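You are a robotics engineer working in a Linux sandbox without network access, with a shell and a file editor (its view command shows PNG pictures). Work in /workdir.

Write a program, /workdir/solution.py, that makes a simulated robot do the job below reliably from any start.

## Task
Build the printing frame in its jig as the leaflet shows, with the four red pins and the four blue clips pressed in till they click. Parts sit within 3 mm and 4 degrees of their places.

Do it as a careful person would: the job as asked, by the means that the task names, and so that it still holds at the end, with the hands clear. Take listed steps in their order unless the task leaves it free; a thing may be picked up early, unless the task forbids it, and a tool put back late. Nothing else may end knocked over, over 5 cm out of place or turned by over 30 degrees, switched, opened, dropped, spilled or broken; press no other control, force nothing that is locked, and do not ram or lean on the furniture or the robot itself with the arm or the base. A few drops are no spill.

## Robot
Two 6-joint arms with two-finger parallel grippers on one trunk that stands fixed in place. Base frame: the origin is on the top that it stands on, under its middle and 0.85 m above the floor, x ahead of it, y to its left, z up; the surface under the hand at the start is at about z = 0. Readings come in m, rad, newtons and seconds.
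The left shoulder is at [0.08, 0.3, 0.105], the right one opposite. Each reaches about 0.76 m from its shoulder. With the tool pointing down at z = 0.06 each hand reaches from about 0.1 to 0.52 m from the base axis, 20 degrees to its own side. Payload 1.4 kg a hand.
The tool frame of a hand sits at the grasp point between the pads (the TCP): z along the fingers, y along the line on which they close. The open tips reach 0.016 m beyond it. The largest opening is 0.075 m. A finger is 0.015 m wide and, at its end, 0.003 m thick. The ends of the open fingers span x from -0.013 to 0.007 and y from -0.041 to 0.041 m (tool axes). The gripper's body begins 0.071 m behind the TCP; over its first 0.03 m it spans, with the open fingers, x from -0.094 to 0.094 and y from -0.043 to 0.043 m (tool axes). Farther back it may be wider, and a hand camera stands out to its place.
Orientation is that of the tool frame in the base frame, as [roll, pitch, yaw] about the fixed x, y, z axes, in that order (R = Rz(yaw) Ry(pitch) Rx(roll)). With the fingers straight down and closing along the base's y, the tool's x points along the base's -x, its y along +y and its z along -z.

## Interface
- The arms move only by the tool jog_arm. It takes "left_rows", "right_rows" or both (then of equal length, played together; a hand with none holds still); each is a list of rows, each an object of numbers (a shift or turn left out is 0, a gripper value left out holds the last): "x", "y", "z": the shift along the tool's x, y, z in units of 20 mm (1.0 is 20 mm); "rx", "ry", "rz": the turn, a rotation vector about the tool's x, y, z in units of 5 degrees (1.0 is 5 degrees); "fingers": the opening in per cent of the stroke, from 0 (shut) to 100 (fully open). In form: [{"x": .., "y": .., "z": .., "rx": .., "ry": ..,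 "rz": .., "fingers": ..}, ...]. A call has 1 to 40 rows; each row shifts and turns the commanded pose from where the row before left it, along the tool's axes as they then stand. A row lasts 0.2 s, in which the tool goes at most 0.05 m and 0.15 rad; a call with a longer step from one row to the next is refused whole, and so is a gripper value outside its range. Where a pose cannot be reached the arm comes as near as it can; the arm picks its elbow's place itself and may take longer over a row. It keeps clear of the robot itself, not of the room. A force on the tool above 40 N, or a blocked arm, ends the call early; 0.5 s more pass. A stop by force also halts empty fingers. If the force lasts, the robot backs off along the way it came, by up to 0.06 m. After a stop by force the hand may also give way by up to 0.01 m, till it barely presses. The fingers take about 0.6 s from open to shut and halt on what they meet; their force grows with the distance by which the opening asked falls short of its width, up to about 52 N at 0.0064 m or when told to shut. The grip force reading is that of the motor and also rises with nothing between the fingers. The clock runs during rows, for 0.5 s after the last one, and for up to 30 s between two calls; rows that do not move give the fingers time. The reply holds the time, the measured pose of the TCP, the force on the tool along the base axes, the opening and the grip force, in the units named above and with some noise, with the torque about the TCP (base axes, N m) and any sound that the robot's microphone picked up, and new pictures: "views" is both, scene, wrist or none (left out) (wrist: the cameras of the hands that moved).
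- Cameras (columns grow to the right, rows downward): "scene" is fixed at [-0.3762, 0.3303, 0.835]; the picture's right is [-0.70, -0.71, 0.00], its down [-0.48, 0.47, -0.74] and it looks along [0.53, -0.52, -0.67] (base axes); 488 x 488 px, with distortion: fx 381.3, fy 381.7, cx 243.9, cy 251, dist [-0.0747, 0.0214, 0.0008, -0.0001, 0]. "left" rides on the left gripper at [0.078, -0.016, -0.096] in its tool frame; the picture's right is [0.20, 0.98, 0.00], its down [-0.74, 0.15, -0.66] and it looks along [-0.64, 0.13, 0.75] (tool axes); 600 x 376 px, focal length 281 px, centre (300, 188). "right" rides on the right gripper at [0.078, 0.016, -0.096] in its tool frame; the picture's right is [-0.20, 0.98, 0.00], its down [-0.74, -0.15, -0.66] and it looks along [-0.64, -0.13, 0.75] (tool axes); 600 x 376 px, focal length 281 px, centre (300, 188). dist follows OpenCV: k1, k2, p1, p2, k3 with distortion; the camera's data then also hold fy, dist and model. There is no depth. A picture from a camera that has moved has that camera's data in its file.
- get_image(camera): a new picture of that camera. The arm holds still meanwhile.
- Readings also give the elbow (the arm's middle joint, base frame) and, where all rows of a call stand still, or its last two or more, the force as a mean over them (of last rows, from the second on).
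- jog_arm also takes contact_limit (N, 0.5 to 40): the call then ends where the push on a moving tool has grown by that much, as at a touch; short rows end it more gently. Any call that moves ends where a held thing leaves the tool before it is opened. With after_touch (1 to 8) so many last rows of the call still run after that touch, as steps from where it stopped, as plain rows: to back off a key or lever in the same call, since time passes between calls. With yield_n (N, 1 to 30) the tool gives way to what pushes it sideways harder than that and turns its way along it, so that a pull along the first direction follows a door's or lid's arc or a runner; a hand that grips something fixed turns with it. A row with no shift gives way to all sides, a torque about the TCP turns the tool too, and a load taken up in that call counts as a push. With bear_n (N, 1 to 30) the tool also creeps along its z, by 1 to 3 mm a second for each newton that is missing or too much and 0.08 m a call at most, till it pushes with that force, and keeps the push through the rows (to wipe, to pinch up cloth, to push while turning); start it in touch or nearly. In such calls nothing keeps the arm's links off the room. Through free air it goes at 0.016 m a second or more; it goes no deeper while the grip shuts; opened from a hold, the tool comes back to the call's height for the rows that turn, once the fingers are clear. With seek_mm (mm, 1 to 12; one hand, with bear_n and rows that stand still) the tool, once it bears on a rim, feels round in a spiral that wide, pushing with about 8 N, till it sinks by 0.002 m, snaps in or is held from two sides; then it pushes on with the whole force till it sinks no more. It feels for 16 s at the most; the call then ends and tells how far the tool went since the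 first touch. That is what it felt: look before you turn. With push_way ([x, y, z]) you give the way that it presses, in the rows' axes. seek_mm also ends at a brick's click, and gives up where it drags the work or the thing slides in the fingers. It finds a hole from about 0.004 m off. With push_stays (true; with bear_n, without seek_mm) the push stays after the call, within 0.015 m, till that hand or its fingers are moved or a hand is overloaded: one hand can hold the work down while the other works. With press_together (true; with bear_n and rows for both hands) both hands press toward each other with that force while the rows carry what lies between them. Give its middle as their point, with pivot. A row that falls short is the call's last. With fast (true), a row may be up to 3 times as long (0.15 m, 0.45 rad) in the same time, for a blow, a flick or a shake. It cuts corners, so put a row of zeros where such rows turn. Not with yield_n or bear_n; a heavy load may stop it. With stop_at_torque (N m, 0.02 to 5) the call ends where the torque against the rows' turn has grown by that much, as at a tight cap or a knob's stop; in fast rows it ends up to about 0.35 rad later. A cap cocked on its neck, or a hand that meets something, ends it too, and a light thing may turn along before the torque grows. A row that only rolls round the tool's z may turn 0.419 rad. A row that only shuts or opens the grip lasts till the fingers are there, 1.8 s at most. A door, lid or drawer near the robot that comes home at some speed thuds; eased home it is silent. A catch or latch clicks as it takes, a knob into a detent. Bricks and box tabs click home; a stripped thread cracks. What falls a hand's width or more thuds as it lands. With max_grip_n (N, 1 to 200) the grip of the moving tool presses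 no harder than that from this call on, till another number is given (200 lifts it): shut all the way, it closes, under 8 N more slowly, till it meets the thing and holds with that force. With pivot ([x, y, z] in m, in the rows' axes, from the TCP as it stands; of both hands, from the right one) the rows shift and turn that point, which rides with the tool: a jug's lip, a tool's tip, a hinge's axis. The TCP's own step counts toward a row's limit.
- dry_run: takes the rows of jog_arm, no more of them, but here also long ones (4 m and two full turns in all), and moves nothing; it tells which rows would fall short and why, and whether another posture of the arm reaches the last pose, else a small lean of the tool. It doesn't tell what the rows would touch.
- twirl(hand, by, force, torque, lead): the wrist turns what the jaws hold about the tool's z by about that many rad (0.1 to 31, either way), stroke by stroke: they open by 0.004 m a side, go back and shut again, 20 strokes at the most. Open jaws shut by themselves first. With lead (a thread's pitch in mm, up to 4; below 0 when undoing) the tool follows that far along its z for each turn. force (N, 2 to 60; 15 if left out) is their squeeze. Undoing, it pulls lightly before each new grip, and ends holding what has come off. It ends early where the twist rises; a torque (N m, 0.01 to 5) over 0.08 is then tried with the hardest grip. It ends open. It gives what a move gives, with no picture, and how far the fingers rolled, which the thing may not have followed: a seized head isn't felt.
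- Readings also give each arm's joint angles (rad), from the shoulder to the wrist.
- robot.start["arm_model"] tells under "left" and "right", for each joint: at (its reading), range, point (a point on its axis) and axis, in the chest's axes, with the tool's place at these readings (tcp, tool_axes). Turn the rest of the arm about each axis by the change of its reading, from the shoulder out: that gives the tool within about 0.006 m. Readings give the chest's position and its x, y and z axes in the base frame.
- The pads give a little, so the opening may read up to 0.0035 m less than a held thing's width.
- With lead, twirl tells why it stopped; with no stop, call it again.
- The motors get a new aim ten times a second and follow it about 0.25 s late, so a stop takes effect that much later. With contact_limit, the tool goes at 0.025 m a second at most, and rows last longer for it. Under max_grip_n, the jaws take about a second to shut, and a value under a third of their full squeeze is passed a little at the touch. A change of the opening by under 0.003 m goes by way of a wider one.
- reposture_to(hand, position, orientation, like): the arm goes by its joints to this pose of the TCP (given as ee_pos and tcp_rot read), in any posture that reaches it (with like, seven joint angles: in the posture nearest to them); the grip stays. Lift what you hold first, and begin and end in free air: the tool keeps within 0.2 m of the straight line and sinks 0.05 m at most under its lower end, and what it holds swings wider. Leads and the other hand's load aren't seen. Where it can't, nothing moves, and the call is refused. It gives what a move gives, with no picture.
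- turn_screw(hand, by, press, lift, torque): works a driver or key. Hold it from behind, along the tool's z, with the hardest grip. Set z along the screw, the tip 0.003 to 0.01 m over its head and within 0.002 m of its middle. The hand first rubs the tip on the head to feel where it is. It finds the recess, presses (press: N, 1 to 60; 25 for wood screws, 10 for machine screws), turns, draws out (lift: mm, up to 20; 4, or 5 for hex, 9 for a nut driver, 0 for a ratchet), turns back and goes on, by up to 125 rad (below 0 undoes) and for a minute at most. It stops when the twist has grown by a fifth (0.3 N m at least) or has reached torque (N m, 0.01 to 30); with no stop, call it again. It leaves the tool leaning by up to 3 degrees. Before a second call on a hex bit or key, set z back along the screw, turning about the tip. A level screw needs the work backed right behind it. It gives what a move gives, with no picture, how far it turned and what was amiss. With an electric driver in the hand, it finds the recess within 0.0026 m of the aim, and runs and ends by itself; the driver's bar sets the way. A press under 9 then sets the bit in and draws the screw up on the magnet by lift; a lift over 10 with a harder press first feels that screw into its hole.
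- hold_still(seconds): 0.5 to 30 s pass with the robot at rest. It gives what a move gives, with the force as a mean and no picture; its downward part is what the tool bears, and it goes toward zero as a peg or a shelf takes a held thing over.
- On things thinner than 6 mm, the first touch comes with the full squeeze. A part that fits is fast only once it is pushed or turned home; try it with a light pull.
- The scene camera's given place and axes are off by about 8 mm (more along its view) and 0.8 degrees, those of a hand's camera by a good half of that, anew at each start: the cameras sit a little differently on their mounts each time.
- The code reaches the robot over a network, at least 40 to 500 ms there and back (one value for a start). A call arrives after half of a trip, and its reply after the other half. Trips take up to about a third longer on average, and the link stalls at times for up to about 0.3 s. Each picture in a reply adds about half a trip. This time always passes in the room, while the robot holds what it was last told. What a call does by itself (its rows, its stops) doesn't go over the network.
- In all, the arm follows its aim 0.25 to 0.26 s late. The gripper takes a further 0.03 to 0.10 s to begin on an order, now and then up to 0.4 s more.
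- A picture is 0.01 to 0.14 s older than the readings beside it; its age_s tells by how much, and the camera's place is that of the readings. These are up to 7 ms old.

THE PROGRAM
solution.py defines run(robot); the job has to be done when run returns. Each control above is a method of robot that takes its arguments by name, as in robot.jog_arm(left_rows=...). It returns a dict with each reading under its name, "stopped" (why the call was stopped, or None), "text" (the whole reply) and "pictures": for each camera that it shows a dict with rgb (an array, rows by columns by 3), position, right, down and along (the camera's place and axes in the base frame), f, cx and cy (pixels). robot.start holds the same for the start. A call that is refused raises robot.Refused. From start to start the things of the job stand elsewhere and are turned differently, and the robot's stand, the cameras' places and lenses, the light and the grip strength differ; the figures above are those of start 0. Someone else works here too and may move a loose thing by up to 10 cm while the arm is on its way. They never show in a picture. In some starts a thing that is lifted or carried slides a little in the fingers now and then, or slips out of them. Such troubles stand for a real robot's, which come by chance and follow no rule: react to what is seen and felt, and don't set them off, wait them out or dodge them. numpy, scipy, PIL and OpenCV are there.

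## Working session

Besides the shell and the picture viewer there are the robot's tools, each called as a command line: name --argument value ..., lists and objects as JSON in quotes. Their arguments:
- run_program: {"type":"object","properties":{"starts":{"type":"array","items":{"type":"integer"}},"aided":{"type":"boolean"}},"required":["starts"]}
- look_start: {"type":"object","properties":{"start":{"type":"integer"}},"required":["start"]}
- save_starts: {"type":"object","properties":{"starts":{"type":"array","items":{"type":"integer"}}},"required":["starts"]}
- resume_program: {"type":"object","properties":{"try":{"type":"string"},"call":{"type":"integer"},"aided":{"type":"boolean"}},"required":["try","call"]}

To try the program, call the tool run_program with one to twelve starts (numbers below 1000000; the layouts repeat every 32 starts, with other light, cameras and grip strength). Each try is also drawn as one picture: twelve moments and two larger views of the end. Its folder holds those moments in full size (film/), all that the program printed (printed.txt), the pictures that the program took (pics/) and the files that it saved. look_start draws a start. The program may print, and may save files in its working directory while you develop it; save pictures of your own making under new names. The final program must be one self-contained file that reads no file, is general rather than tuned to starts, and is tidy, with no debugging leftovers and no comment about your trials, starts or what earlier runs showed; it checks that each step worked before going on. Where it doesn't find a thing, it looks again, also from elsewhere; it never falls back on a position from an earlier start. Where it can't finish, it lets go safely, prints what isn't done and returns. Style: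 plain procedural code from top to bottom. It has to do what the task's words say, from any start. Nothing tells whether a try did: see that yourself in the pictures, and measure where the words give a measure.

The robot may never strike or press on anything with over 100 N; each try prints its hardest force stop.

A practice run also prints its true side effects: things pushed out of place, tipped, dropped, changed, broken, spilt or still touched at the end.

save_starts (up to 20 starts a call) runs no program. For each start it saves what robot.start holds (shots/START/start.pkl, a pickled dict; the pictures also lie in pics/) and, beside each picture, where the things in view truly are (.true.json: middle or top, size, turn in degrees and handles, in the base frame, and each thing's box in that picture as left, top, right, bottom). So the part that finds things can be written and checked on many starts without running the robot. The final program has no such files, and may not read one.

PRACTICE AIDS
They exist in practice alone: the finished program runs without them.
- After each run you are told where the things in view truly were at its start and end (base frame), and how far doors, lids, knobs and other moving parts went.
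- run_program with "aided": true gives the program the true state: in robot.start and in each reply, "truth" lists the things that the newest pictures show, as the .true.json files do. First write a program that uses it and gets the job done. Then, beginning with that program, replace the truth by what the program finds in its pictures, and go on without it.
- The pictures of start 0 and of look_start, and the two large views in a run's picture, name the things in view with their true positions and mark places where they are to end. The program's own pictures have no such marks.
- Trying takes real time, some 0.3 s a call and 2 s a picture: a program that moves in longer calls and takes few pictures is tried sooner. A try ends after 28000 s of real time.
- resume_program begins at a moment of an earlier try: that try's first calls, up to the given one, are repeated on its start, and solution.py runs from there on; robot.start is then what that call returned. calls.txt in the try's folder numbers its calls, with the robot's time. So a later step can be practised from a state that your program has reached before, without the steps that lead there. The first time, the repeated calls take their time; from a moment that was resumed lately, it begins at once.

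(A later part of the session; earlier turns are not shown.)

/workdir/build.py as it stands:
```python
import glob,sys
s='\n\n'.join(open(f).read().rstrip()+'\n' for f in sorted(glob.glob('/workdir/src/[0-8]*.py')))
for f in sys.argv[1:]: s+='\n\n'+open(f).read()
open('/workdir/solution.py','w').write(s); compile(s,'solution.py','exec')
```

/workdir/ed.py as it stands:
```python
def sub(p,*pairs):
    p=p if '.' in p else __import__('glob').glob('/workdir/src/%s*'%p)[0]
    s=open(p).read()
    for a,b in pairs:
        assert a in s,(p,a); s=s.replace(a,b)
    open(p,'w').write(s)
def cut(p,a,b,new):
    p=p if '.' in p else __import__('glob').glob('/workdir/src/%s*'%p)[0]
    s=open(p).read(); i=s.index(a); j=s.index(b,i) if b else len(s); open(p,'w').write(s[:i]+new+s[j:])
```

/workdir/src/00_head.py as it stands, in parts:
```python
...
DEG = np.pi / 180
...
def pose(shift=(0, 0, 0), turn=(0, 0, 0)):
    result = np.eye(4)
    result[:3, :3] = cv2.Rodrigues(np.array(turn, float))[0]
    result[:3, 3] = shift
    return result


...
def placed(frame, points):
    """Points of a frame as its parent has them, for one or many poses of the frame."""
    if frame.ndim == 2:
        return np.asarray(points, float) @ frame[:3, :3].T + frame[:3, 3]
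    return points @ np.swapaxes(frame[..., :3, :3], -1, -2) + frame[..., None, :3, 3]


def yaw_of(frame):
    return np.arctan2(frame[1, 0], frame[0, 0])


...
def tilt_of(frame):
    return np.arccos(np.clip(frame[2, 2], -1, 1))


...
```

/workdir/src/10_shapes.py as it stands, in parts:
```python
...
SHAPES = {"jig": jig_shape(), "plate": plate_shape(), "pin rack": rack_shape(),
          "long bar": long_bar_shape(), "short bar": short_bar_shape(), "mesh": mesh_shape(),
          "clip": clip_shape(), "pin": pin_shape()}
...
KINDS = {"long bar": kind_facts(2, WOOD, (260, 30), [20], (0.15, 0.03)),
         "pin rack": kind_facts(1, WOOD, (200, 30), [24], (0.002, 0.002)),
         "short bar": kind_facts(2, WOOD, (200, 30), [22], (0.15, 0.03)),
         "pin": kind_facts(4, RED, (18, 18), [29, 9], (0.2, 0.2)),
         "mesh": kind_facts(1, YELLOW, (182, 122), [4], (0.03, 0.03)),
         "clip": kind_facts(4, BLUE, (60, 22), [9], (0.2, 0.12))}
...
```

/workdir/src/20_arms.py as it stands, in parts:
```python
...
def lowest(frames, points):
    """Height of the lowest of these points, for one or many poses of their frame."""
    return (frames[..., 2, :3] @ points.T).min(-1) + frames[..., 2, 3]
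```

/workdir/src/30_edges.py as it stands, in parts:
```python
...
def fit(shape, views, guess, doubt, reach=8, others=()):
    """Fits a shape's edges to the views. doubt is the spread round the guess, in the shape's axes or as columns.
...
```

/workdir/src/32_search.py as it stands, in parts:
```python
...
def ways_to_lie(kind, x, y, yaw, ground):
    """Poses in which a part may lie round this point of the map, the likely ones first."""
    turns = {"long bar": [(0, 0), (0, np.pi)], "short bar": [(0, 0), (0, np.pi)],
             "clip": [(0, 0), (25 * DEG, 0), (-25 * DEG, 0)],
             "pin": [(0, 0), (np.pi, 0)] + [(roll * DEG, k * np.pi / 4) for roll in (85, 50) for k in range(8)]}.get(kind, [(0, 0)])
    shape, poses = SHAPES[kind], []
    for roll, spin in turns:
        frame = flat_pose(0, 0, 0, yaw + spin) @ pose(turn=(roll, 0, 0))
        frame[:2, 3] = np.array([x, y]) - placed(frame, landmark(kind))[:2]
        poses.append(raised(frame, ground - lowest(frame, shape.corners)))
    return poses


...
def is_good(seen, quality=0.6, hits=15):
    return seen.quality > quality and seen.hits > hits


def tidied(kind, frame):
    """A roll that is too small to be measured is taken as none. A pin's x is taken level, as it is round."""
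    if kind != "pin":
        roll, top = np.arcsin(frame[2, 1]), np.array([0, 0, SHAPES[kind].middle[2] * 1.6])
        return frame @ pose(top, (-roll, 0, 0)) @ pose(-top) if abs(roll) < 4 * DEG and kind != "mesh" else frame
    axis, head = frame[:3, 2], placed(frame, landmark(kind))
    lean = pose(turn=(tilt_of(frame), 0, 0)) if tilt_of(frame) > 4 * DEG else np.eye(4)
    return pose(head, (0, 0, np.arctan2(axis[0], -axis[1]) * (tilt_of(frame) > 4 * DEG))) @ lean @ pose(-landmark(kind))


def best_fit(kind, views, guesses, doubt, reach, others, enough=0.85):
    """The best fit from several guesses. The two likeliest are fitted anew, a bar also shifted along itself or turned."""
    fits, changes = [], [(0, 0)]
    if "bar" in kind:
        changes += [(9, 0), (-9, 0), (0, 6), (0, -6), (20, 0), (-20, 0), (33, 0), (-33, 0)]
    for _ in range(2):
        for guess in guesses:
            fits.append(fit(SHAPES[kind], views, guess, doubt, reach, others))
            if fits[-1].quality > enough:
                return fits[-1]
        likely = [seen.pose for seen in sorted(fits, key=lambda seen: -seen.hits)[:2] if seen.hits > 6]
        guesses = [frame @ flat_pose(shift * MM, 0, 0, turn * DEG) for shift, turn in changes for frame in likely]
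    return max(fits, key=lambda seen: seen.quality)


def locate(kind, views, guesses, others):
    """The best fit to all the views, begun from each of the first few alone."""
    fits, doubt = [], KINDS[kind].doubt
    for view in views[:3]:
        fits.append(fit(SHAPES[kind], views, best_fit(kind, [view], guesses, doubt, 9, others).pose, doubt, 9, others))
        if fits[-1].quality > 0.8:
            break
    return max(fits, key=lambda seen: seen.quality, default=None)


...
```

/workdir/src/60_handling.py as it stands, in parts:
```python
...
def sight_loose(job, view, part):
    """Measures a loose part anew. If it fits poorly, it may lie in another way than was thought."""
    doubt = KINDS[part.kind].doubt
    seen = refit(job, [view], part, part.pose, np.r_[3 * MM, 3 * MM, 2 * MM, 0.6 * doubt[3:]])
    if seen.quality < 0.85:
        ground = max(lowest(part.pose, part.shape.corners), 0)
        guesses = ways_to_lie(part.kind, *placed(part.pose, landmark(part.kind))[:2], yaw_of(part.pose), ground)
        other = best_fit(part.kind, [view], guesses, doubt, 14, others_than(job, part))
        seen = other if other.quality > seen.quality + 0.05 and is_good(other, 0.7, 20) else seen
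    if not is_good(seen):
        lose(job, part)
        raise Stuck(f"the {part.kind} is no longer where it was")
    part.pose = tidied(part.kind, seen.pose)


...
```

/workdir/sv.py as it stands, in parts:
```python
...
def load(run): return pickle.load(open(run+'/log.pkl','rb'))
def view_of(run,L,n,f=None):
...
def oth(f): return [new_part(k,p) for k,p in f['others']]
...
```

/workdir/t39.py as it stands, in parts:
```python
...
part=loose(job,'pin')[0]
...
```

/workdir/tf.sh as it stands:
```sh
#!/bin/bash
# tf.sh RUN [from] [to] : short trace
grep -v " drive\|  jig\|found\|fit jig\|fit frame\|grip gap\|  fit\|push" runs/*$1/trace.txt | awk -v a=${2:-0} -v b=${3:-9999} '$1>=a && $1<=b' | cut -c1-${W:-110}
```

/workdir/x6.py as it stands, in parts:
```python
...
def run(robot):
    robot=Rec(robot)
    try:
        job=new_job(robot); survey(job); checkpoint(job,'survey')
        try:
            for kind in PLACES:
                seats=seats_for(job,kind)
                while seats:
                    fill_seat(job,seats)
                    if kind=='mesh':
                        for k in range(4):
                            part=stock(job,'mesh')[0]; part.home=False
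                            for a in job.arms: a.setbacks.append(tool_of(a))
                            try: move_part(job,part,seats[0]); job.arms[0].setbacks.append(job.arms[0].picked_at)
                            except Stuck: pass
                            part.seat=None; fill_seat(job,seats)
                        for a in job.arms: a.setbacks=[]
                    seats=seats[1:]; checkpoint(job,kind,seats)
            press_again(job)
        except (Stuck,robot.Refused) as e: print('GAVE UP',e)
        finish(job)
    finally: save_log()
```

```bash
cd /workdir && export OMP_NUM_THREADS=1 && python3 - <<'EOF'
from ed import *
sub('32',('''def tidied(kind, frame):''','''def credit(kind, seen):
    """A fit's quality, less for a pin that neither stands nor lies."""
    return seen.quality - 0.15 * (kind == "pin" and 0.35 < abs(seen.pose[2, 2]) < 0.94)


def tidied(kind, frame):'''),
('''for frame in likely]
    return max(fits, key=lambda seen: seen.quality)''','''for frame in likely]
    return max(fits, key=lambda seen: credit(kind, seen))'''),
('''        if fits[-1].quality > 0.8:
            break
    return max(fits, key=lambda seen: seen.quality, default=None)''','''        if credit(kind, fits[-1]) > 0.8:
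            break
    return max(fits, key=lambda seen: credit(kind, seen), default=None)'''))
sub('60',('''    if seen.quality < 0.85:
        ground''','''    if credit(part.kind, seen) < 0.85:
        ground'''),
('''        seen = other if other.quality > seen.quality + 0.05 and is_good(other, 0.7, 20) else seen''',
'''        if is_good(other, 0.7, 20) and credit(part.kind, other) > credit(part.kind, seen) + 0.05:
            seen = other'''))
EOF
python3 build.py && python3 t39.py | tail -6
```

```text
[ 0.4902 -0.034   0.0105] 98.59323715721062
[ 0.5031 -0.0329  0.006 ] 43.72912996465457
0 0 right 4.4 0.018000000000000002 0.1s | 0 45 right 9.4 0.018000000000000002 0.0s | 0 90 right 21.3 0.018000000000000002 6.2s | 0 135 left 22.2 0.018000000000000002 5.9s | 0 180 left 18.2 0.018000000000000002 12.2s | 
0.004 0 right 5.2 0.018000000000000002 0.0s | 0.004 45 right 9.1 0.018000000000000002 0.0s | 0.004 90 right 23.2 0.018000000000000002 11.6s | 0.004 135 left 21.7 0.018000000000000002 10.9s | 0.004 180 left 19.6 0.018000000000000002 11.0s | 
0.008 0 right 6.2 0.018000000000000002 0.0s | 0.008 45 right 10.2 0.018000000000000002 10.4s | 0.008 90 no way to grasp the pin was found | 0.008 135 no way to grasp the pin was found | 0.008 180 no way to grasp the pin was found | 
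0.012 0 right 7.6 0.018000000000000002 5.7s | 0.012 45 no way to grasp the pin was found | 0.012 90 no way to grasp the pin was found | 0.012 135 no way to grasp the pin was found | 0.012 180 no way to grasp the pin was found | 
```

```bash
cd /workdir && export OMP_NUM_THREADS=1 && cat > t41.py <<'EOF'
from sv import *
run='runs/028_start116'; L=load(run)
for n in (199,200):
  f=[e[3] for e in L if e[0]=='fit' and e[1]==n][0]; v=view_of(run,L,n,f); head=placed(f['guess'],(0,0,.027)); print(head,lowest(f['guess'],SHAPES['pin'].corners))
  for yaw in (0,.3,yaw_of(f['guess'])):
   for reach in (9,14,20):
    R=[]
    for g in ways_to_lie('pin',*head[:2],yaw,0):
        s=fit(SHAPES['pin'],[v],g,KINDS['pin'].doubt,reach,oth(f))
        R.append((round(float(s.quality),2),round(s.hits),round(tilt_of(s.pose)/DEG)))
    s=best_fit('pin',[v],ways_to_lie('pin',*head[:2],yaw,0),KINDS['pin'].doubt,reach,oth(f))
    print(n,round(yaw,1),reach,sorted(R,reverse=True)[:5],'->',round(s.quality,2),round(tilt_of(s.pose)/DEG))
EOF
python3 t41.py
```

```text
[ 0.4937 -0.0408  0.0265] 0.0022917621377016827
199 0 9 [(0.68, 39, 62), (0.63, 37, 44), (0.51, 33, 43), (0.3, 19, 46), (0.29, 16, 80)] -> 0.78 68
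199 0 14 [(0.87, 44, 98), (0.66, 39, 46), (0.63, 37, 63), (0.52, 28, 49), (0.34, 20, 82)] -> 0.87 98
199 0 20 [(0.89, 45, 98), (0.69, 38, 67), (0.57, 32, 65), (0.54, 31, 45), (0.45, 28, 74)] -> 0.89 98
199 0.3 9 [(0.7, 38, 65), (0.65, 33, 46), (0.45, 30, 50), (0.32, 19, 52), (0.29, 17, 53)] -> 0.75 46
199 0.3 14 [(0.73, 40, 66), (0.67, 34, 46), (0.64, 34, 69), (0.46, 37, 52), (0.42, 24, 83)] -> 0.73 66
199 0.3 20 [(0.72, 37, 83), (0.7, 38, 65), (0.67, 34, 45), (0.47, 38, 52), (0.43, 27, 76)] -> 0.72 83
199 -0.8 9 [(0.6, 35, 49), (0.59, 33, 64), (0.4, 27, 50), (0.3, 23, 50), (0.29, 19, 46)] -> 0.77 46
199 -0.8 14 [(0.89, 45, 99), (0.65, 39, 43), (0.6, 35, 64), (0.46, 25, 71), (0.45, 30, 49)] -> 0.89 99
199 -0.8 20 [(0.89, 45, 98), (0.71, 42, 45), (0.64, 35, 68), (0.61, 35, 64), (0.52, 32, 49)] -> 0.89 98
[ 0.4975 -0.0407  0.0171] -0.004409836110849394
200 0 9 [(0.68, 34, 64), (0.63, 31, 67), (0.44, 25, 87), (0.41, 29, 48), (0.41, 27, 74)] -> 0.7 64
200 0 14 [(0.81, 37, 98), (0.72, 36, 64), (0.7, 34, 67), (0.52, 34, 38), (0.47, 30, 45)] -> 0.85 99
200 0 20 [(0.8, 37, 97), (0.71, 35, 63), (0.64, 31, 67), (0.56, 32, 48), (0.56, 27, 49)] -> 0.82 99
200 0.3 9 [(0.7, 33, 80), (0.67, 34, 48), (0.64, 32, 66), (0.52, 35, 50), (0.4, 23, 79)] -> 0.7 80
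200 0.3 14 [(0.77, 40, 48), (0.68, 34, 66), (0.64, 30, 82), (0.51, 31, 75), (0.49, 33, 50)] -> 0.64 82
200 0.3 20 [(0.73, 38, 47), (0.67, 33, 66), (0.64, 30, 82), (0.48, 30, 74), (0.46, 32, 50)] -> 0.64 82
200 -0.4 9 [(0.71, 36, 48), (0.68, 32, 79), (0.65, 32, 66), (0.5, 38, 50), (0.43, 25, 78)] -> 0.68 79
200 -0.4 14 [(0.7, 36, 48), (0.68, 32, 83), (0.65, 32, 66), (0.56, 40, 51), (0.5, 31, 40)] -> 0.68 83
200 -0.4 20 [(0.7, 35, 48), (0.66, 31, 83), (0.65, 32, 66), (0.54, 41, 51), (0.42, 28, 78)] -> 0.66 83
```

```bash
cd /workdir && export OMP_NUM_THREADS=1 && python3 - <<'EOF'
from ed import *
sub('32',('''             "pin": [(0, 0), (np.pi, 0)] + [(roll * DEG, k * np.pi / 4) for roll in (85, 50) for k in range(8)]}.get(kind, [(0, 0)])''',
'''             "pin": [(0, 0), (np.pi, 0)] + [(roll * DEG, spin * DEG) for roll, step in ((90, 18), (55, 60))
                                            for spin in range(0, 360, step)]}.get(kind, [(0, 0)])'''))
EOF
python3 build.py && python3 t41.py | cut -c1-12,85-; python3 t39.py | tail -6
```

```text
[ 0.4937 -0.
199 0 9 [(0.82)] -> 0.71 67
199 0 14 [(085)] -> 0.89 97
199 0 20 [(0 54)] -> 0.89 99
199 0.3 9 [(, 55)] -> 0.81 46
199 0.3 14 [1, 50)] -> 0.89 97
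199 0.3 20 [6, 68)] -> 0.89 98
199 -0.8 9 [, 64)] -> 0.72 44
199 -0.8 14 32, 50)] -> 0.89 98
199 -0.8 20  33, 45)] -> 0.89 98
[ 0.4975 -0.
200 0 9 [(0.55)] -> 0.87 96
200 0 14 [(0 54)] -> 0.92 96
200 0 20 [(054)] -> 0.86 97
200 0.3 9 [(, 92)] -> 0.86 96
200 0.3 14 [7, 67)] -> 0.85 99
200 0.3 20 [, 49)] -> 0.86 98
200 -0.4 9 [, 87)] -> 0.66 86
200 -0.4 14 8, 85)] -> 0.78 97
200 -0.4 20 30, 85)] -> 0.86 98
[ 0.4903 -0.0338  0.0103] 98.08653387675429
[ 0.4898 -0.0349  0.0112] 96.63233924733879
0 0 right 20.1 0.018000000000000002 6.4s | 0 45 left 20.5 0.018000000000000002 7.1s | 0 90 right 20.2 0.018000000000000002 8.3s | 0 135 right 19.7 0.018000000000000002 6.2s | 0 180 right 18.4 0.018000000000000002 5.5s | 
0.004 0 left 20.2 0.018000000000000002 5.8s | 0.004 45 left 21.3 0.018000000000000002 6.1s | 0.004 90 left 20.7 0.018000000000000002 6.6s | 0.004 135 right 20.0 0.018000000000000002 6.7s | 0.004 180 right 19.2 0.018000000000000002 5.7s | 
0.008 0 left 20.8 0.0078 5.7s | 0.008 45 right 25.1 0.0078 5.4s | 0.008 90 left 20.4 0.018000000000000002 5.5s | 0.008 135 right 20.0 0.018000000000000002 5.5s | 0.008 180 right 18.1 0.018000000000000002 5.6s | 
0.012 0 left 21.3 0.0078 6.0s | 0.012 45 right 36.5 0.0078 6.3s | 0.012 90 left 21.9 0.018000000000000002 11.3s | 0.012 135 right 19.6 0.018000000000000002 5.8s | 0.012 180 right 17.5 0.018000000000000002 6.0s | 
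```

```bash
cd /workdir && export OMP_NUM_THREADS=1 && sed -i 's/for k in range(4):/for k in range(3):/' x6.py && python3 build.py devrun.py x6.py
```

```text
(no output)
```

run_program --starts '[148,131,73,74,75,76,78,79]' --aided true

```text
start 148: the program ran to its end; ended at 3128 s after 860 calls; force stops 0; side effects: none; picture: runs/029_start148/film.png
truly, at the start (base frame, m): long frame bar middle [0.143, -0.612, 0.024], turned -92.0 degrees; short frame bar middle [0.35, -0.514, 0.02], turned 178.0 degrees; long frame bar middle [0.194, -0.614, 0.024], turned 88.0 degrees; short frame bar middle [0.347, -0.578, 0.02], turned -2.0 degrees; yellow mesh panel middle [0.348, -0.031, 0.016], turned -87.0 degrees; red corner pin middle [0.128, -0.105, 0.017], turned 66.0 degrees; blue mesh clip middle [0.065, -0.606, 0.005], turned 123.0 degrees; red corner pin middle [0.484, -0.039, 0.011], turned 91.0 degrees; blue mesh clip middle [0.299, -0.644, 0.013], turned -8.0 degrees; red corner pin middle [0.187, -0.01, 0.017], turned -122.0 degrees; blue mesh clip middle [0.537, -0.602, 0.005], turned 46.0 degrees; red corner pin middle [0.189, -0.05, 0.017], turned -169.0 degrees; blue mesh clip middle [0.448, -0.642, 0.013], turned -89.0 degrees; sample screen middle [0.375, 0.32, 0.013], turned -90.0 degrees; frame bar board middle [0.282, -0.617, 0.004], turned -92.0 degrees; small squeegee middle [0.187, 0.32, 0.034], turned -90.0 degrees
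truly, at the end (base frame, m): long frame bar middle [0.347, -0.294, 0.039], turned 90.0 degrees; short frame bar middle [0.262, -0.173, 0.033], turned 176.0 degrees; long frame bar middle [0.176, -0.299, 0.032], turned -90.0 degrees; short frame bar middle [0.261, -0.412, 0.033], turned 2.0 degrees; yellow mesh panel middle [0.347, -0.031, 0.016], turned -88.0 degrees; red corner pin middle [0.202, -0.196, 0.033], turned 154.0 degrees; blue mesh clip middle [0.065, -0.606, 0.005], turned 123.0 degrees; red corner pin middle [0.347, -0.179, 0.045], turned 102.0 degrees; blue mesh clip middle [0.3, -0.646, 0.013], turned -8.0 degrees; red corner pin middle [0.346, -0.409, 0.044], turned 179.0 degrees; blue mesh clip middle [0.537, -0.602, 0.005], turned 46.0 degrees; red corner pin middle [0.176, -0.414, 0.039], turned 109.0 degrees; blue mesh clip middle [0.449, -0.644, 0.013], turned -89.0 degrees; frame bar board middle [0.284, -0.618, 0.004], turned -92.0 degrees; small squeegee middle [0.187, 0.32, 0.034], turned -90.0 degrees; front panel of the first station middle [0.077, -0.932, 0.0], its own corners [[0.038, -0.774, 0.0], [0.034, -1.075, 0.0], [0.14, -1.099, 0.0], [0.152, -0.78, 0.0]], 100% lying open
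GAVE UP no loose pin was found
Not fitted: 1 x pin, 1 x mesh, 4 x clip

start 131: the program ran to its end; ended at 2143 s after 644 calls; force stops 0; side effects: none; picture: runs/029_start131/film.png
truly, at the start (base frame, m): long frame bar middle [0.313, -0.563, 0.024], turned 90.0 degrees; short frame bar middle [0.415, -0.355, 0.02], turned -180.0 degrees; long frame bar middle [0.263, -0.46, 0.024], turned 90.0 degrees; short frame bar middle [0.525, -0.412, 0.02], turned 178.0 degrees; yellow mesh panel middle [0.427, 0.145, 0.016], turned -90.0 degrees; red corner pin middle [0.219, 0.219, 0.009], turned 178.0 degrees; blue mesh clip middle [0.548, -0.558, 0.006], turned -124.0 degrees; red corner pin middle [0.531, 0.129, 0.017], turned -22.0 degrees; blue mesh clip middle [0.076, -0.485, 0.005], turned 150.0 degrees; red corner pin middle [0.178, 0.258, 0.017], turned -31.0 degrees; blue mesh clip middle [0.457, -0.606, 0.011], turned 154.0 degrees; red corner pin middle [0.131, -0.133, 0.017], turned -161.0 degrees; blue mesh clip middle [0.6, -0.468, 0.005], turned 25.0 degrees; mesh panel board middle [0.387, 0.145, 0.016], turned -90.0 degrees; front panel of the first station middle [0.127, -0.782, 0.0], its own corners [[0.088, -0.624, 0.0], [0.084, -0.925, 0.0], [0.19, -0.949, 0.0], [0.202, -0.63, 0.0]], 100% lying open; sample screen middle [0.425, 0.47, 0.013], turned -90.0 degrees
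truly, at the end (base frame, m): long frame bar middle [0.397, -0.151, 0.032], turned 90.0 degrees; short frame bar middle [0.311, -0.035, 0.028], turned -180.0 degrees; long frame bar middle [0.227, -0.15, 0.032], turned -90.0 degrees; short frame bar middle [0.312, -0.266, 0.028], turned 0.0 degrees; yellow mesh panel middle [0.311, -0.149, 0.044], turned -90.0 degrees; red corner pin middle [0.227, -0.035, 0.035], turned -62.0 degrees; blue mesh clip middle [0.394, -0.201, 0.045], turned -90.0 degrees; red corner pin middle [0.396, -0.036, 0.035], turned -64.0 degrees; blue mesh clip middle [0.23, -0.2, 0.045], turned -90.0 degrees; red corner pin middle [0.397, -0.266, 0.035], turned -173.0 degrees; blue mesh clip middle [0.23, -0.1, 0.045], turned -90.0 degrees; red corner pin middle [0.227, -0.265, 0.035], turned 137.0 degrees; blue mesh clip middle [0.393, -0.101, 0.045], turned 90.0 degrees; small squeegee middle [0.237, 0.47, 0.034], turned -90.0 degrees; front panel of the first station middle [0.127, -0.782, 0.0], its own corners [[0.088, -0.624, 0.0], [0.084, -0.925, 0.0], [0.19, -0.949, 0.0], [0.202, -0.63, 0.0]], 100% lying open; middle panel of the first station middle [0.29, -0.797, 0.0], its own corners [[0.25, -0.641, 0.0], [0.247, -0.94, 0.0], [0.351, -0.96, 0.0], [0.364, -0.65, 0.0]], 100% lying open
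truly, parts that move: first near wing screw turns from 0 (shut) to 180 (open) degrees: 0 at the start, 0 to 0 on the way, 0 at the end; first near register stop slides from -40 (shut) to 40 (open) mm: 0 at the start, 0 to 0 on the way, 0 at the end
The frame is built.

start 73: the program ran to its end; ended at 1348 s after 442 calls; force stops 0; side effects: none; picture: runs/029_start73/film.png
truly, at the start (base frame, m): long frame bar middle [0.211, -0.36, 0.024], turned -90.0 degrees; short frame bar middle [0.495, -0.228, 0.02], turned 177.0 degrees; long frame bar middle [0.139, -0.389, 0.016], turned 92.0 degrees; short frame bar middle [0.359, -0.312, 0.02], turned 176.0 degrees; yellow mesh panel middle [0.429, 0.246, 0.016], turned -87.0 degrees; red corner pin middle [0.2, 0.303, 0.017], turned 45.0 degrees; blue mesh clip middle [0.6, -0.366, 0.005], turned 28.0 degrees; red corner pin middle [0.472, 0.028, 0.017], turned -152.0 degrees; blue mesh clip middle [0.321, -0.516, 0.005], turned -6.0 degrees; red corner pin middle [0.263, 0.136, 0.025], turned 175.0 degrees; red corner pin middle [0.479, -0.013, 0.017], turned -114.0 degrees; blue mesh clip middle [0.345, -0.386, 0.013], turned -48.0 degrees; mesh panel board middle [0.389, 0.243, 0.016], turned -87.0 degrees; front panel of the first station middle [0.127, -0.682, 0.0], its own corners [[0.088, -0.524, 0.0], [0.084, -0.825, 0.0], [0.19, -0.849, 0.0], [0.202, -0.53, 0.0]], 100% lying open; middle panel of the first station middle [0.29, -0.697, 0.0], its own corners [[0.25, -0.541, 0.0], [0.247, -0.84, 0.0], [0.351, -0.86, 0.0], [0.364, -0.55, 0.0]], 100% lying open; back panel of the first station middle [0.446, -0.701, 0.0], its own corners [[0.406, -0.548, 0.0], [0.403, -0.844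, 0.0], [0.508, -0.861, 0.0], [0.517, -0.557, 0.0]], 100% lying open
truly, at the end (base frame, m): long frame bar middle [0.227, -0.05, 0.032], turned -90.0 degrees; short frame bar middle [0.312, -0.165, 0.028], turned 0.0 degrees; long frame bar middle [0.397, -0.049, 0.032], turned 90.0 degrees; short frame bar middle [0.312, 0.066, 0.028], turned -180.0 degrees; yellow mesh panel middle [0.312, -0.048, 0.044], turned -90.0 degrees; red corner pin middle [0.226, 0.065, 0.035], turned 45.0 degrees; blue mesh clip middle [0.394, 0.001, 0.045], turned 90.0 degrees; red corner pin middle [0.397, 0.066, 0.035], turned -132.0 degrees; blue mesh clip middle [0.229, 0.0, 0.045], turned 90.0 degrees; blue mesh clip middle [0.395, -0.099, 0.045], turned -90.0 degrees; front panel of the first station middle [0.127, -0.682, 0.0], its own corners [[0.088, -0.524, 0.0], [0.084, -0.825, 0.0], [0.19, -0.849, 0.0], [0.202, -0.53, 0.0]], 100% lying open; small squeegee middle [0.237, 0.57, 0.034], turned -90.0 degrees; middle panel of the first station middle [0.29, -0.697, 0.0], its own corners [[0.25, -0.541, 0.0], [0.247, -0.84, 0.0], [0.351, -0.86, 0.0], [0.364, -0.55, 0.0]], 100% lying open; first near register stop middle [-0.107, -0.696, -0.007], slid to 0.0 (shut -0.04, open 0.04); sample screen middle [0.425, 0.57, 0.013], turned -90.0 degrees; back panel of the first station middle [0.446, -0.701, 0.0], its own corners [[0.406, -0.548, 0.0], [0.403, -0.844, 0.0], [0.508, -0.861, 0.0], [0.517, -0.557, 0.0]], 100% lying open
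truly, parts that move: first near register stop slides from -40 (shut) to 40 (open) mm: 0 at the start, 0 to 0 on the way, 0 at the end
The frame is built.

start 74: the program ran to its end; ended at 1468 s after 491 calls; force stops 0; side effects: none; picture: runs/029_start74/film.png
truly, at the start (base frame, m): long frame bar middle [0.175, -0.379, 0.023], turned -104.0 degrees; short frame bar middle [0.415, -0.255, 0.02], turned -180.0 degrees; long frame bar middle [0.263, -0.36, 0.024], turned 90.0 degrees; short frame bar middle [0.415, -0.319, 0.02], turned 0.0 degrees; yellow mesh panel middle [0.427, 0.245, 0.016], turned -90.0 degrees; red corner pin middle [0.215, 0.251, 0.017], turned 16.0 degrees; blue mesh clip middle [0.525, -0.483, 0.012], turned 52.0 degrees; red corner pin middle [0.307, 0.245, 0.026], turned -18.0 degrees; blue mesh clip middle [0.327, -0.401, 0.013], turned 115.0 degrees; red corner pin middle [0.177, 0.157, 0.017], turned 85.0 degrees; blue mesh clip middle [0.343, -0.522, 0.005], turned -24.0 degrees; red corner pin middle [0.221, 0.302, 0.017], turned 139.0 degrees; blue mesh clip middle [0.493, -0.372, 0.013], turned 22.0 degrees; mesh panel board middle [0.387, 0.245, 0.016], turned -90.0 degrees; frame bar board middle [0.351, -0.36, 0.004], turned -90.0 degrees; frame jig middle [0.312, -0.05, 0.013], turned -90.0 degrees
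truly, at the end (base frame, m): long frame bar middle [0.397, -0.049, 0.032], turned 90.0 degrees; short frame bar middle [0.312, 0.066, 0.028], turned 180.0 degrees; long frame bar middle [0.227, -0.049, 0.032], turned -90.0 degrees; short frame bar middle [0.312, -0.164, 0.028], turned 0.0 degrees; yellow mesh panel middle [0.311, -0.048, 0.044], turned -90.0 degrees; blue mesh clip middle [0.394, 0.001, 0.045], turned 89.0 degrees; red corner pin middle [0.227, 0.066, 0.035], turned 88.0 degrees; blue mesh clip middle [0.23, -0.099, 0.045], turned -90.0 degrees; red corner pin middle [0.398, -0.164, 0.035], turned 44.0 degrees; blue mesh clip middle [0.23, 0.001, 0.045], turned 90.0 degrees; red corner pin middle [0.397, 0.066, 0.035], turned -2.0 degrees; front panel of the first station middle [0.127, -0.682, 0.0], its own corners [[0.088, -0.524, 0.0], [0.084, -0.825, 0.0], [0.19, -0.849, 0.0], [0.202, -0.53, 0.0]], 100% lying open; small squeegee middle [0.237, 0.57, 0.034], turned -90.0 degrees; middle panel of the first station middle [0.29, -0.697, 0.0], its own corners [[0.25, -0.541, 0.0], [0.247, -0.84, 0.0], [0.351, -0.86, 0.0], [0.364, -0.55, 0.0]], 100% lying open; first near wing screw middle [-0.112, -0.696, 0.025], turned to 0.0 degrees (shut 0.0, open 180.0); first near register stop middle [-0.107, -0.696, -0.007], slid to 0.0 (shut -0.04, open 0.04)
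truly, parts that move: first near wing screw turns from 0 (shut) to 180 (open) degrees: 0 at the start, 0 to 0 on the way, 0 at the end; first near register stop slides from -40 (shut) to 40 (open) mm: 0 at the start, 0 to 0 on the way, 0 at the end
The frame is built.

start 75: the program ran to its end; ended at 1317 s after 426 calls; force stops 0; side effects: none; picture: runs/029_start75/film.png
truly, at the start (base frame, m): long frame bar middle [0.211, -0.46, 0.024], turned -90.0 degrees; short frame bar middle [0.415, -0.355, 0.02], turned -180.0 degrees; long frame bar middle [0.134, -0.461, 0.016], turned -93.0 degrees; short frame bar middle [0.484, -0.433, 0.02], turned 3.0 degrees; yellow mesh panel middle [0.427, 0.145, 0.016], turned -90.0 degrees; red corner pin middle [0.226, 0.085, 0.017], turned 164.0 degrees; blue mesh clip middle [0.361, -0.626, 0.005], turned -93.0 degrees; red corner pin middle [0.512, -0.027, 0.017], turned -104.0 degrees; blue mesh clip middle [0.315, -0.615, 0.01], turned -89.0 degrees; red corner pin middle [0.174, 0.167, 0.017], turned -106.0 degrees; blue mesh clip middle [0.549, -0.58, 0.006], turned 91.0 degrees; red corner pin middle [0.241, 0.218, 0.017], turned -43.0 degrees; blue mesh clip middle [0.457, -0.52, 0.013], turned -36.0 degrees; mesh panel board middle [0.387, 0.145, 0.016], turned -90.0 degrees; frame jig middle [0.312, -0.15, 0.013], turned -90.0 degrees; sample screen middle [0.425, 0.47, 0.013], turned -90.0 degrees
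truly, at the end (base frame, m): long frame bar middle [0.397, -0.15, 0.032], turned 90.0 degrees; short frame bar middle [0.312, -0.034, 0.028], turned 180.0 degrees; long frame bar middle [0.227, -0.149, 0.032], turned -90.0 degrees; short frame bar middle [0.312, -0.265, 0.028], turned 0.0 degrees; yellow mesh panel middle [0.313, -0.148, 0.044], turned -90.0 degrees; red corner pin middle [0.397, -0.265, 0.035], turned 165.0 degrees; blue mesh clip middle [0.23, -0.199, 0.045], turned 90.0 degrees; red corner pin middle [0.226, -0.264, 0.035], turned -5.0 degrees; blue mesh clip middle [0.23, -0.099, 0.045], turned 90.0 degrees; red corner pin middle [0.227, -0.034, 0.035], turned -6.0 degrees; blue mesh clip middle [0.394, -0.2, 0.045], turned 91.0 degrees; red corner pin middle [0.397, -0.035, 0.035], turned 156.0 degrees; blue mesh clip middle [0.394, -0.1, 0.045], turned 90.0 degrees; small squeegee middle [0.237, 0.47, 0.034], turned -90.0 degrees; front panel of the first station middle [0.127, -0.782, 0.0], its own corners [[0.088, -0.624, 0.0], [0.084, -0.925, 0.0], [0.19, -0.949, 0.0], [0.202, -0.63, 0.0]], 100% lying open; middle panel of the first station middle [0.29, -0.797, 0.0], its own corners [[0.25, -0.641, 0.0], [0.247, -0.94, 0.0], [0.351, -0.96, 0.0], [0.364, -0.65, 0.0]], 100% lying open
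truly, parts that move: first near wing screw turns from 0 (shut) to 180 (open) degrees: 0 at the start, 0 to 0 on the way, 0 at the end; first near register stop slides from -40 (shut) to 40 (open) mm: 0 at the start, 0 to 0 on the way, 0 at the end
The frame is built.

start 76: the program ran to its end; ended at 1370 s after 446 calls; force stops 0; side effects: none; picture: runs/029_start76/film.png
truly, at the start (base frame, m): long frame bar middle [0.209, -0.467, 0.024], turned -89.0 degrees; short frame bar middle [0.41, -0.358, 0.02], turned -179.0 degrees; long frame bar middle [0.26, -0.466, 0.024], turned 91.0 degrees; short frame bar middle [0.412, -0.422, 0.02], turned 1.0 degrees; yellow mesh panel middle [0.427, 0.145, 0.016], turned -90.0 degrees; red corner pin middle [0.489, -0.049, 0.017], turned 62.0 degrees; blue mesh clip middle [0.458, -0.626, 0.01], turned -107.0 degrees; red corner pin middle [0.179, 0.093, 0.017], turned -131.0 degrees; blue mesh clip middle [0.372, -0.556, 0.013], turned 47.0 degrees; red corner pin middle [0.21, 0.154, 0.017], turned -52.0 degrees; blue mesh clip middle [0.078, -0.456, 0.005], turned -98.0 degrees; red corner pin middle [0.311, 0.153, 0.025], turned -98.0 degrees; blue mesh clip middle [0.512, -0.556, 0.013], turned 154.0 degrees; mesh panel board middle [0.387, 0.145, 0.016], turned -90.0 degrees; front panel of the first station middle [0.127, -0.782, 0.0], its own corners [[0.088, -0.624, 0.0], [0.084, -0.925, 0.0], [0.19, -0.949, 0.0], [0.202, -0.63, 0.0]], 100% lying open; sample screen middle [0.425, 0.47, 0.013], turned -90.0 degrees
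truly, at the end (base frame, m): long frame bar middle [0.397, -0.149, 0.032], turned 90.0 degrees; short frame bar middle [0.312, -0.034, 0.028], turned -180.0 degrees; long frame bar middle [0.227, -0.15, 0.032], turned -90.0 degrees; short frame bar middle [0.312, -0.265, 0.028], turned 0.0 degrees; yellow mesh panel middle [0.313, -0.148, 0.044], turned -90.0 degrees; red corner pin middle [0.398, -0.264, 0.035], turned 24.0 degrees; blue mesh clip middle [0.394, -0.199, 0.045], turned 91.0 degrees; red corner pin middle [0.397, -0.034, 0.035], turned -170.0 degrees; blue mesh clip middle [0.23, -0.1, 0.045], turned 90.0 degrees; red corner pin middle [0.227, -0.035, 0.035], turned -158.0 degrees; blue mesh clip middle [0.394, -0.099, 0.045], turned -90.0 degrees; small squeegee middle [0.237, 0.47, 0.034], turned -90.0 degrees; front panel of the first station middle [0.127, -0.782, 0.0], its own corners [[0.088, -0.624, 0.0], [0.084, -0.925, 0.0], [0.19, -0.949, 0.0], [0.202, -0.63, 0.0]], 100% lying open; middle panel of the first station middle [0.29, -0.797, 0.0], its own corners [[0.25, -0.641, 0.0], [0.247, -0.94, 0.0], [0.351, -0.96, 0.0], [0.364, -0.65, 0.0]], 100% lying open; frame bar board middle [0.348, -0.464, 0.004], turned -89.0 degrees; first near wing screw middle [-0.112, -0.796, 0.025], turned to 0.0 degrees (shut 0.0, open 180.0)
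truly, parts that move: first near wing screw turns from 0 (shut) to 180 (open) degrees: 0 at the start, 0 to 0 on the way, 0 at the end
The frame is built.

start 78: the program ran to its end; ended at 1350 s after 421 calls; force stops 0; side effects: none; picture: runs/029_start78/film.png
truly, at the start (base frame, m): long frame bar middle [0.208, -0.605, 0.024], turned -87.0 degrees; short frame bar middle [0.461, -0.391, 0.017], turned -91.0 degrees; long frame bar middle [0.263, -0.56, 0.024], turned 90.0 degrees; short frame bar middle [0.451, -0.715, 0.017], turned 168.0 degrees; yellow mesh panel middle [0.427, 0.045, 0.016], turned -90.0 degrees; red corner pin middle [0.191, 0.113, 0.017], turned 114.0 degrees; blue mesh clip middle [0.333, -0.592, 0.013], turned -116.0 degrees; red corner pin middle [0.157, -0.178, 0.017], turned -37.0 degrees; blue mesh clip middle [0.148, -0.555, 0.005], turned -80.0 degrees; red corner pin middle [0.253, -0.021, 0.025], turned 17.0 degrees; blue mesh clip middle [0.439, -0.625, 0.013], turned -90.0 degrees; red corner pin middle [0.192, -0.019, 0.017], turned 57.0 degrees; blue mesh clip middle [0.515, -0.592, 0.013], turned 0.0 degrees; sample screen middle [0.425, 0.37, 0.013], turned -90.0 degrees; small squeegee middle [0.237, 0.37, 0.034], turned -90.0 degrees; frame bar board middle [0.351, -0.56, 0.004], turned -90.0 degrees
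truly, at the end (base frame, m): long frame bar middle [0.397, -0.25, 0.032], turned 90.0 degrees; short frame bar middle [0.312, -0.365, 0.028], turned 0.0 degrees; long frame bar middle [0.227, -0.251, 0.032], turned -90.0 degrees; short frame bar middle [0.312, -0.135, 0.028], turned -180.0 degrees; yellow mesh panel middle [0.312, -0.25, 0.044], turned -90.0 degrees; red corner pin middle [0.397, -0.135, 0.035], turned 75.0 degrees; blue mesh clip middle [0.23, -0.201, 0.045], turned -90.0 degrees; red corner pin middle [0.227, -0.366, 0.035], turned -56.0 degrees; blue mesh clip middle [0.394, -0.3, 0.045], turned -90.0 degrees; red corner pin middle [0.227, -0.136, 0.035], turned 17.0 degrees; blue mesh clip middle [0.394, -0.2, 0.045], turned 90.0 degrees; red corner pin middle [0.397, -0.365, 0.036], turned 56.0 degrees; blue mesh clip middle [0.23, -0.301, 0.045], turned -90.0 degrees; frame bar board middle [0.351, -0.56, 0.004], turned -90.0 degrees; front panel of the first station middle [0.127, -0.882, 0.0], its own corners [[0.088, -0.724, 0.0], [0.084, -1.025, 0.0], [0.19, -1.049, 0.0], [0.202, -0.73, 0.0]], 100% lying open; middle panel of the first station middle [0.29, -0.897, 0.0], its own corners [[0.25, -0.741, 0.0], [0.247, -1.04, 0.0], [0.351, -1.06, 0.0], [0.364, -0.75, 0.0]], 100% lying open
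truly, parts that move: first near wing screw turns from 0 (shut) to 180 (open) degrees: 0 at the start, 0 to 0 on the way, 0 at the end
The frame is built.

start 79: the program ran to its end; ended at 1310 s after 432 calls; force stops 0; side effects: none; picture: runs/029_start79/film.png
truly, at the start (base frame, m): long frame bar middle [0.091, -0.558, 0.016], turned -80.0 degrees; short frame bar middle [0.487, -0.392, 0.019], turned 1.0 degrees; long frame bar middle [0.213, -0.51, 0.024], turned 90.0 degrees; short frame bar middle [0.365, -0.469, 0.02], turned 0.0 degrees; yellow mesh panel middle [0.343, 0.074, 0.016], turned -95.0 degrees; red corner pin middle [0.109, 0.015, 0.017], turned 32.0 degrees; blue mesh clip middle [0.531, -0.505, 0.005], turned 63.0 degrees; red corner pin middle [0.207, -0.014, 0.025], turned 12.0 degrees; blue mesh clip middle [0.305, -0.546, 0.013], turned -74.0 degrees; red corner pin middle [0.257, 0.209, 0.025], turned 94.0 degrees; blue mesh clip middle [0.269, -0.658, 0.011], turned -126.0 degrees; red corner pin middle [0.408, -0.185, 0.017], turned -162.0 degrees; blue mesh clip middle [0.458, -0.6, 0.013], turned 160.0 degrees; sample screen middle [0.375, 0.42, 0.013], turned -90.0 degrees; frame bar board middle [0.301, -0.51, 0.004], turned -90.0 degrees; mesh panel board middle [0.337, 0.095, 0.016], turned -90.0 degrees
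truly, at the end (base frame, m): long frame bar middle [0.348, -0.199, 0.032], turned 90.0 degrees; short frame bar middle [0.262, -0.084, 0.028], turned -180.0 degrees; long frame bar middle [0.177, -0.199, 0.032], turned -90.0 degrees; short frame bar middle [0.263, -0.315, 0.028], turned 0.0 degrees; yellow mesh panel middle [0.263, -0.198, 0.044], turned -90.0 degrees; red corner pin middle [0.347, -0.084, 0.035], turned -88.0 degrees; blue mesh clip middle [0.345, -0.249, 0.045], turned 90.0 degrees; red corner pin middle [0.177, -0.314, 0.035], turned 72.0 degrees; blue mesh clip middle [0.18, -0.249, 0.045], turned 90.0 degrees; red corner pin middle [0.177, -0.084, 0.035], turned -86.0 degrees; blue mesh clip middle [0.18, -0.149, 0.045], turned -90.0 degrees; red corner pin middle [0.348, -0.314, 0.035], turned -143.0 degrees; blue mesh clip middle [0.344, -0.149, 0.045], turned -90.0 degrees; frame bar board middle [0.302, -0.511, 0.004], turned -90.0 degrees; front panel of the first station middle [0.077, -0.832, 0.0], its own corners [[0.038, -0.674, 0.0], [0.034, -0.975, 0.0], [0.14, -0.999, 0.0], [0.152, -0.68, 0.0]], 100% lying open; middle panel of the first station middle [0.24, -0.847, 0.0], its own corners [[0.2, -0.691, 0.0], [0.197, -0.99, 0.0], [0.301, -1.01, 0.0], [0.314, -0.7, 0.0]], 100% lying open
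truly, parts that move: first near wing screw turns from 0 (shut) to 180 (open) degrees: 0 at the start, 0 to 0 on the way, 0 at the end
The frame is built.
```

```bash
cd /workdir && for r in runs/029_*; do echo == $r $(grep -h "MESH free" $r/trace.txt | sed 's/.*, \(4.\)\].*/\1/' | tr '\n' ' '); grep -h "STUCK\|STOPPED\|SHORT" $r/trace.txt | cut -c1-130; done; ./tf.sh 029_start148 60 260 | grep -v "  at" | head -90
```

```text
== runs/029_start131 44 44 46 44 44
155 826s STOPPED stopped in row 1 (right hand): the held thing left the tool; the commanded pose is now the measured one
156 827s STUCK the right arm was stopped: stopped in row 1 (right hand): the held thing left the tool; the commanded pose is now t
272 1166s SHORT ar as the arm can: row 1 (row 1: the arm can't take that pose from this posture; short by 0.0 m and 0.087 rad)
371 1374s SHORT oached as far as the arm can: row 7 (row 7: the arm would meet the robot's body; short by 0.003 m and 0.0 rad)
372 1374s STUCK the right arm was stopped: it could not follow
385 1392s SHORT oached as far as the arm can: row 6 (row 6: the arm would meet the robot's body; short by 0.003 m and 0.0 rad)
386 1392s STUCK the right arm was stopped: it could not follow
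393 1403s SHORT ached as far as the arm can: row 1 (row 1: the arm would meet the robot's body; short by 0.016 m and 0.07 rad)
394 1404s STUCK the right arm was stopped: it could not follow
401 1414s SHORT ched as far as the arm can: row 1 (row 1: the arm would meet the robot's body; short by 0.008 m and 0.035 rad)
402 1414s STUCK the right arm was stopped: it could not follow
== runs/029_start148
156 649s STUCK the pin is no longer where it was
247 866s STUCK the pin does not go into its place
433 1279s STUCK the pin does not go into its place
522 1456s STUCK the pin does not go into its place
627 1651s STUCK the pin does not go into its place
636 1686s STUCK the pin is no longer where it was
649 1782s STUCK the pin is no longer where it was
751 2400s STUCK no loose pin was found
777 2581s STUCK the pin is no longer where it was
782 2621s STUCK the left arm has no place to look from
859 3122s STUCK no loose pin was found
859 3122s STUCK no loose pin was found
== runs/029_start73 44 44 44 44
228 736s SHORT far as the arm can: row 1 (row 1: the arm can't take that pose from this posture; short by 0.0 m and 0.07 rad)
269 826s STUCK the mesh has slipped out of the fingers
270 827s STOPPED stopped in row 1 (left hand): the held thing left the tool; the commanded pose is now the measured one
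271 828s STUCK the left arm was stopped: stopped in row 1 (left hand): the held thing left the tool; the commanded pose is now the
== runs/029_start74 44 46 44 44 44
165 584s SHORT far as the arm can: row 1 (row 1: the arm can't take that pose from this posture; short by 0.0 m and 0.07 rad)
225 719s STUCK the fingers missed the pin
228 726s STUCK the pin is no longer where it was
412 1287s STUCK the clip is no longer where it was
== runs/029_start75 44 44 44 44
== runs/029_start76 44 44 44 44
176 665s SHORT ched as far as the arm can: row 2 (row 2: the arm would meet the robot's body; short by 0.003 m and 0.017 rad)
177 666s STUCK the right arm was stopped: it could not follow
178 669s STUCK the pin did not click
== runs/029_start78 44 44 44 44
== runs/029_start79 44 44 44 46 44
64 363s goal 355 -296 16 seat
69 381s sits long bar True -0.2 -0.3 0.6 | -0.3 -1.0 0.2
71 385s sits long bar True -0.6 -0.0 -1.2 | 0.5 -0.4 0.3
71 385s CHECKPOINT long bar
71 385s plan long bar 204 -610 23 tilt 0 right cost 5.6 skew 0 tooltilt 0 open 46 1
73 396s plan long bar 204 -611 24 tilt 1 right cost 5.0 skew 0 tooltilt 1 open 46 1
79 407s goal 185 -297 16 seat
83 426s sits long bar True -0.3 -0.9 -0.4 | -0.1 0.2 0.0
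85 430s sits long bar True -0.6 -0.4 -0.7 | -0.2 0.1 0.0
85 430s CHECKPOINT long bar
85 430s plan short bar 357 -574 20 tilt 0 right cost 1.1 skew 0 tooltilt 0 open 46 1
86 438s plan short bar 358 -574 20 tilt 0 right cost 0.6 skew 0 tooltilt 0 open 46 1
90 446s goal 270 -412 16 seat
93 460s sits short bar True -0.2 0.6 -0.3 | 0.1 0.1 0.1
95 464s sits short bar True -0.2 0.7 -0.6 | 0.4 -0.0 0.1
95 464s CHECKPOINT short bar
95 464s plan short bar 359 -509 20 tilt 0 right cost 0.7 skew 0 tooltilt 0 open 46 1
96 468s plan short bar 360 -510 20 tilt 0 right cost 0.6 skew 0 tooltilt 0 open 46 1
100 476s goal 269 -182 16 seat
104 494s sits short bar True -1.3 -0.2 -0.5 | -0.1 0.1 -0.1
106 497s sits short bar True -1.3 -0.3 -0.8 | -0.2 0.1 -0.1
106 497s CHECKPOINT short bar
106 497s plan pin 194 -7 16 tilt 0 right cost 0.9 skew 0 tooltilt 0 open 34 18
107 504s plan pin 193 -6 16 tilt 0 right cost 0.7 skew 0 tooltilt 0 open 34 18
112 513s goal 355 -412 27 seat
122 537s sits pin True -0.2 0.5 -2.3 | 0.2 1.2 -0.1
123 539s SOUND snap
126 544s CHECKPOINT pin
126 544s plan pin 196 -47 16 tilt 0 right cost 1.0 skew 0 tooltilt 0 open 34 18
127 553s plan pin 195 -46 16 tilt 0 right cost 0.7 skew 0 tooltilt 0 open 34 18
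132 562s goal 185 -411 27 seat
140 586s sits pin True -1.4 0.0 -1.5 | -0.4 0.6 -0.1
142 589s SOUND snap
145 595s CHECKPOINT pin
145 595s plan pin 490 -35 9 tilt 99 right cost 19.3 skew 0 tooltilt 26 open 34 306
146 608s plan pin 489 -34 12 tilt 99 right cost 18.4 skew 0 tooltilt 26 open 34 306
150 621s goal 433 -456 9 station
154 636s plan pin 424 -470 17 tilt 90 right cost 9.4 skew 0 tooltilt 40 open 34 18
156 649s STUCK the pin is no longer where it was
159 671s plan pin 475 -462 8 tilt 94 right cost 15.3 skew 0 tooltilt 1 open 34 306
160 686s plan pin 475 -462 10 tilt 94 right cost 15.2 skew 0 tooltilt 1 open 34 306
165 699s goal 276 -601 17 station
169 712s plan pin 260 -604 18 tilt 90 right cost 9.1 skew 0 tooltilt 40 open 34 18
171 724s plan pin 259 -605 18 tilt 91 right cost 8.4 skew 0 tooltilt 41 open 34 18
176 733s goal 355 -182 26 seat
184 759s sits pin False 0.1 0.9 5.0 | 0.3 -0.3 0.3
190 770s sits pin False 0.1 1.2 5.7 | 0.0 -0.3 0.6
198 784s sits pin False 0.2 -6.0 11.4 | -4.5 0.1 1.7
206 798s sits pin False 0.2 1.5 4.1 | 0.6 0.6 0.3
215 813s sits pin False 0.6 1.4 7.8 | -0.6 0.6 1.2
223 826s sits pin False -0.4 1.3 4.9 | 0.5 0.3 0.4
232 842s sits pin False 0.6 1.5 5.7 | 0.1 0.0 0.9
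246 863s sits pin False -0.5 -2.6 12.2 | -3.8 0.4 2.5
247 866s STUCK the pin does not go into its place
253 889s plan pin 260 -602 19 tilt 96 right cost 13.3 skew 0 tooltilt 46 open 34 306
254 898s plan pin 259 -602 19 tilt 91 right cost 10.7 skew 0 tooltilt 46 open 34 306
259 913s goal 355 -182 26 seat
```

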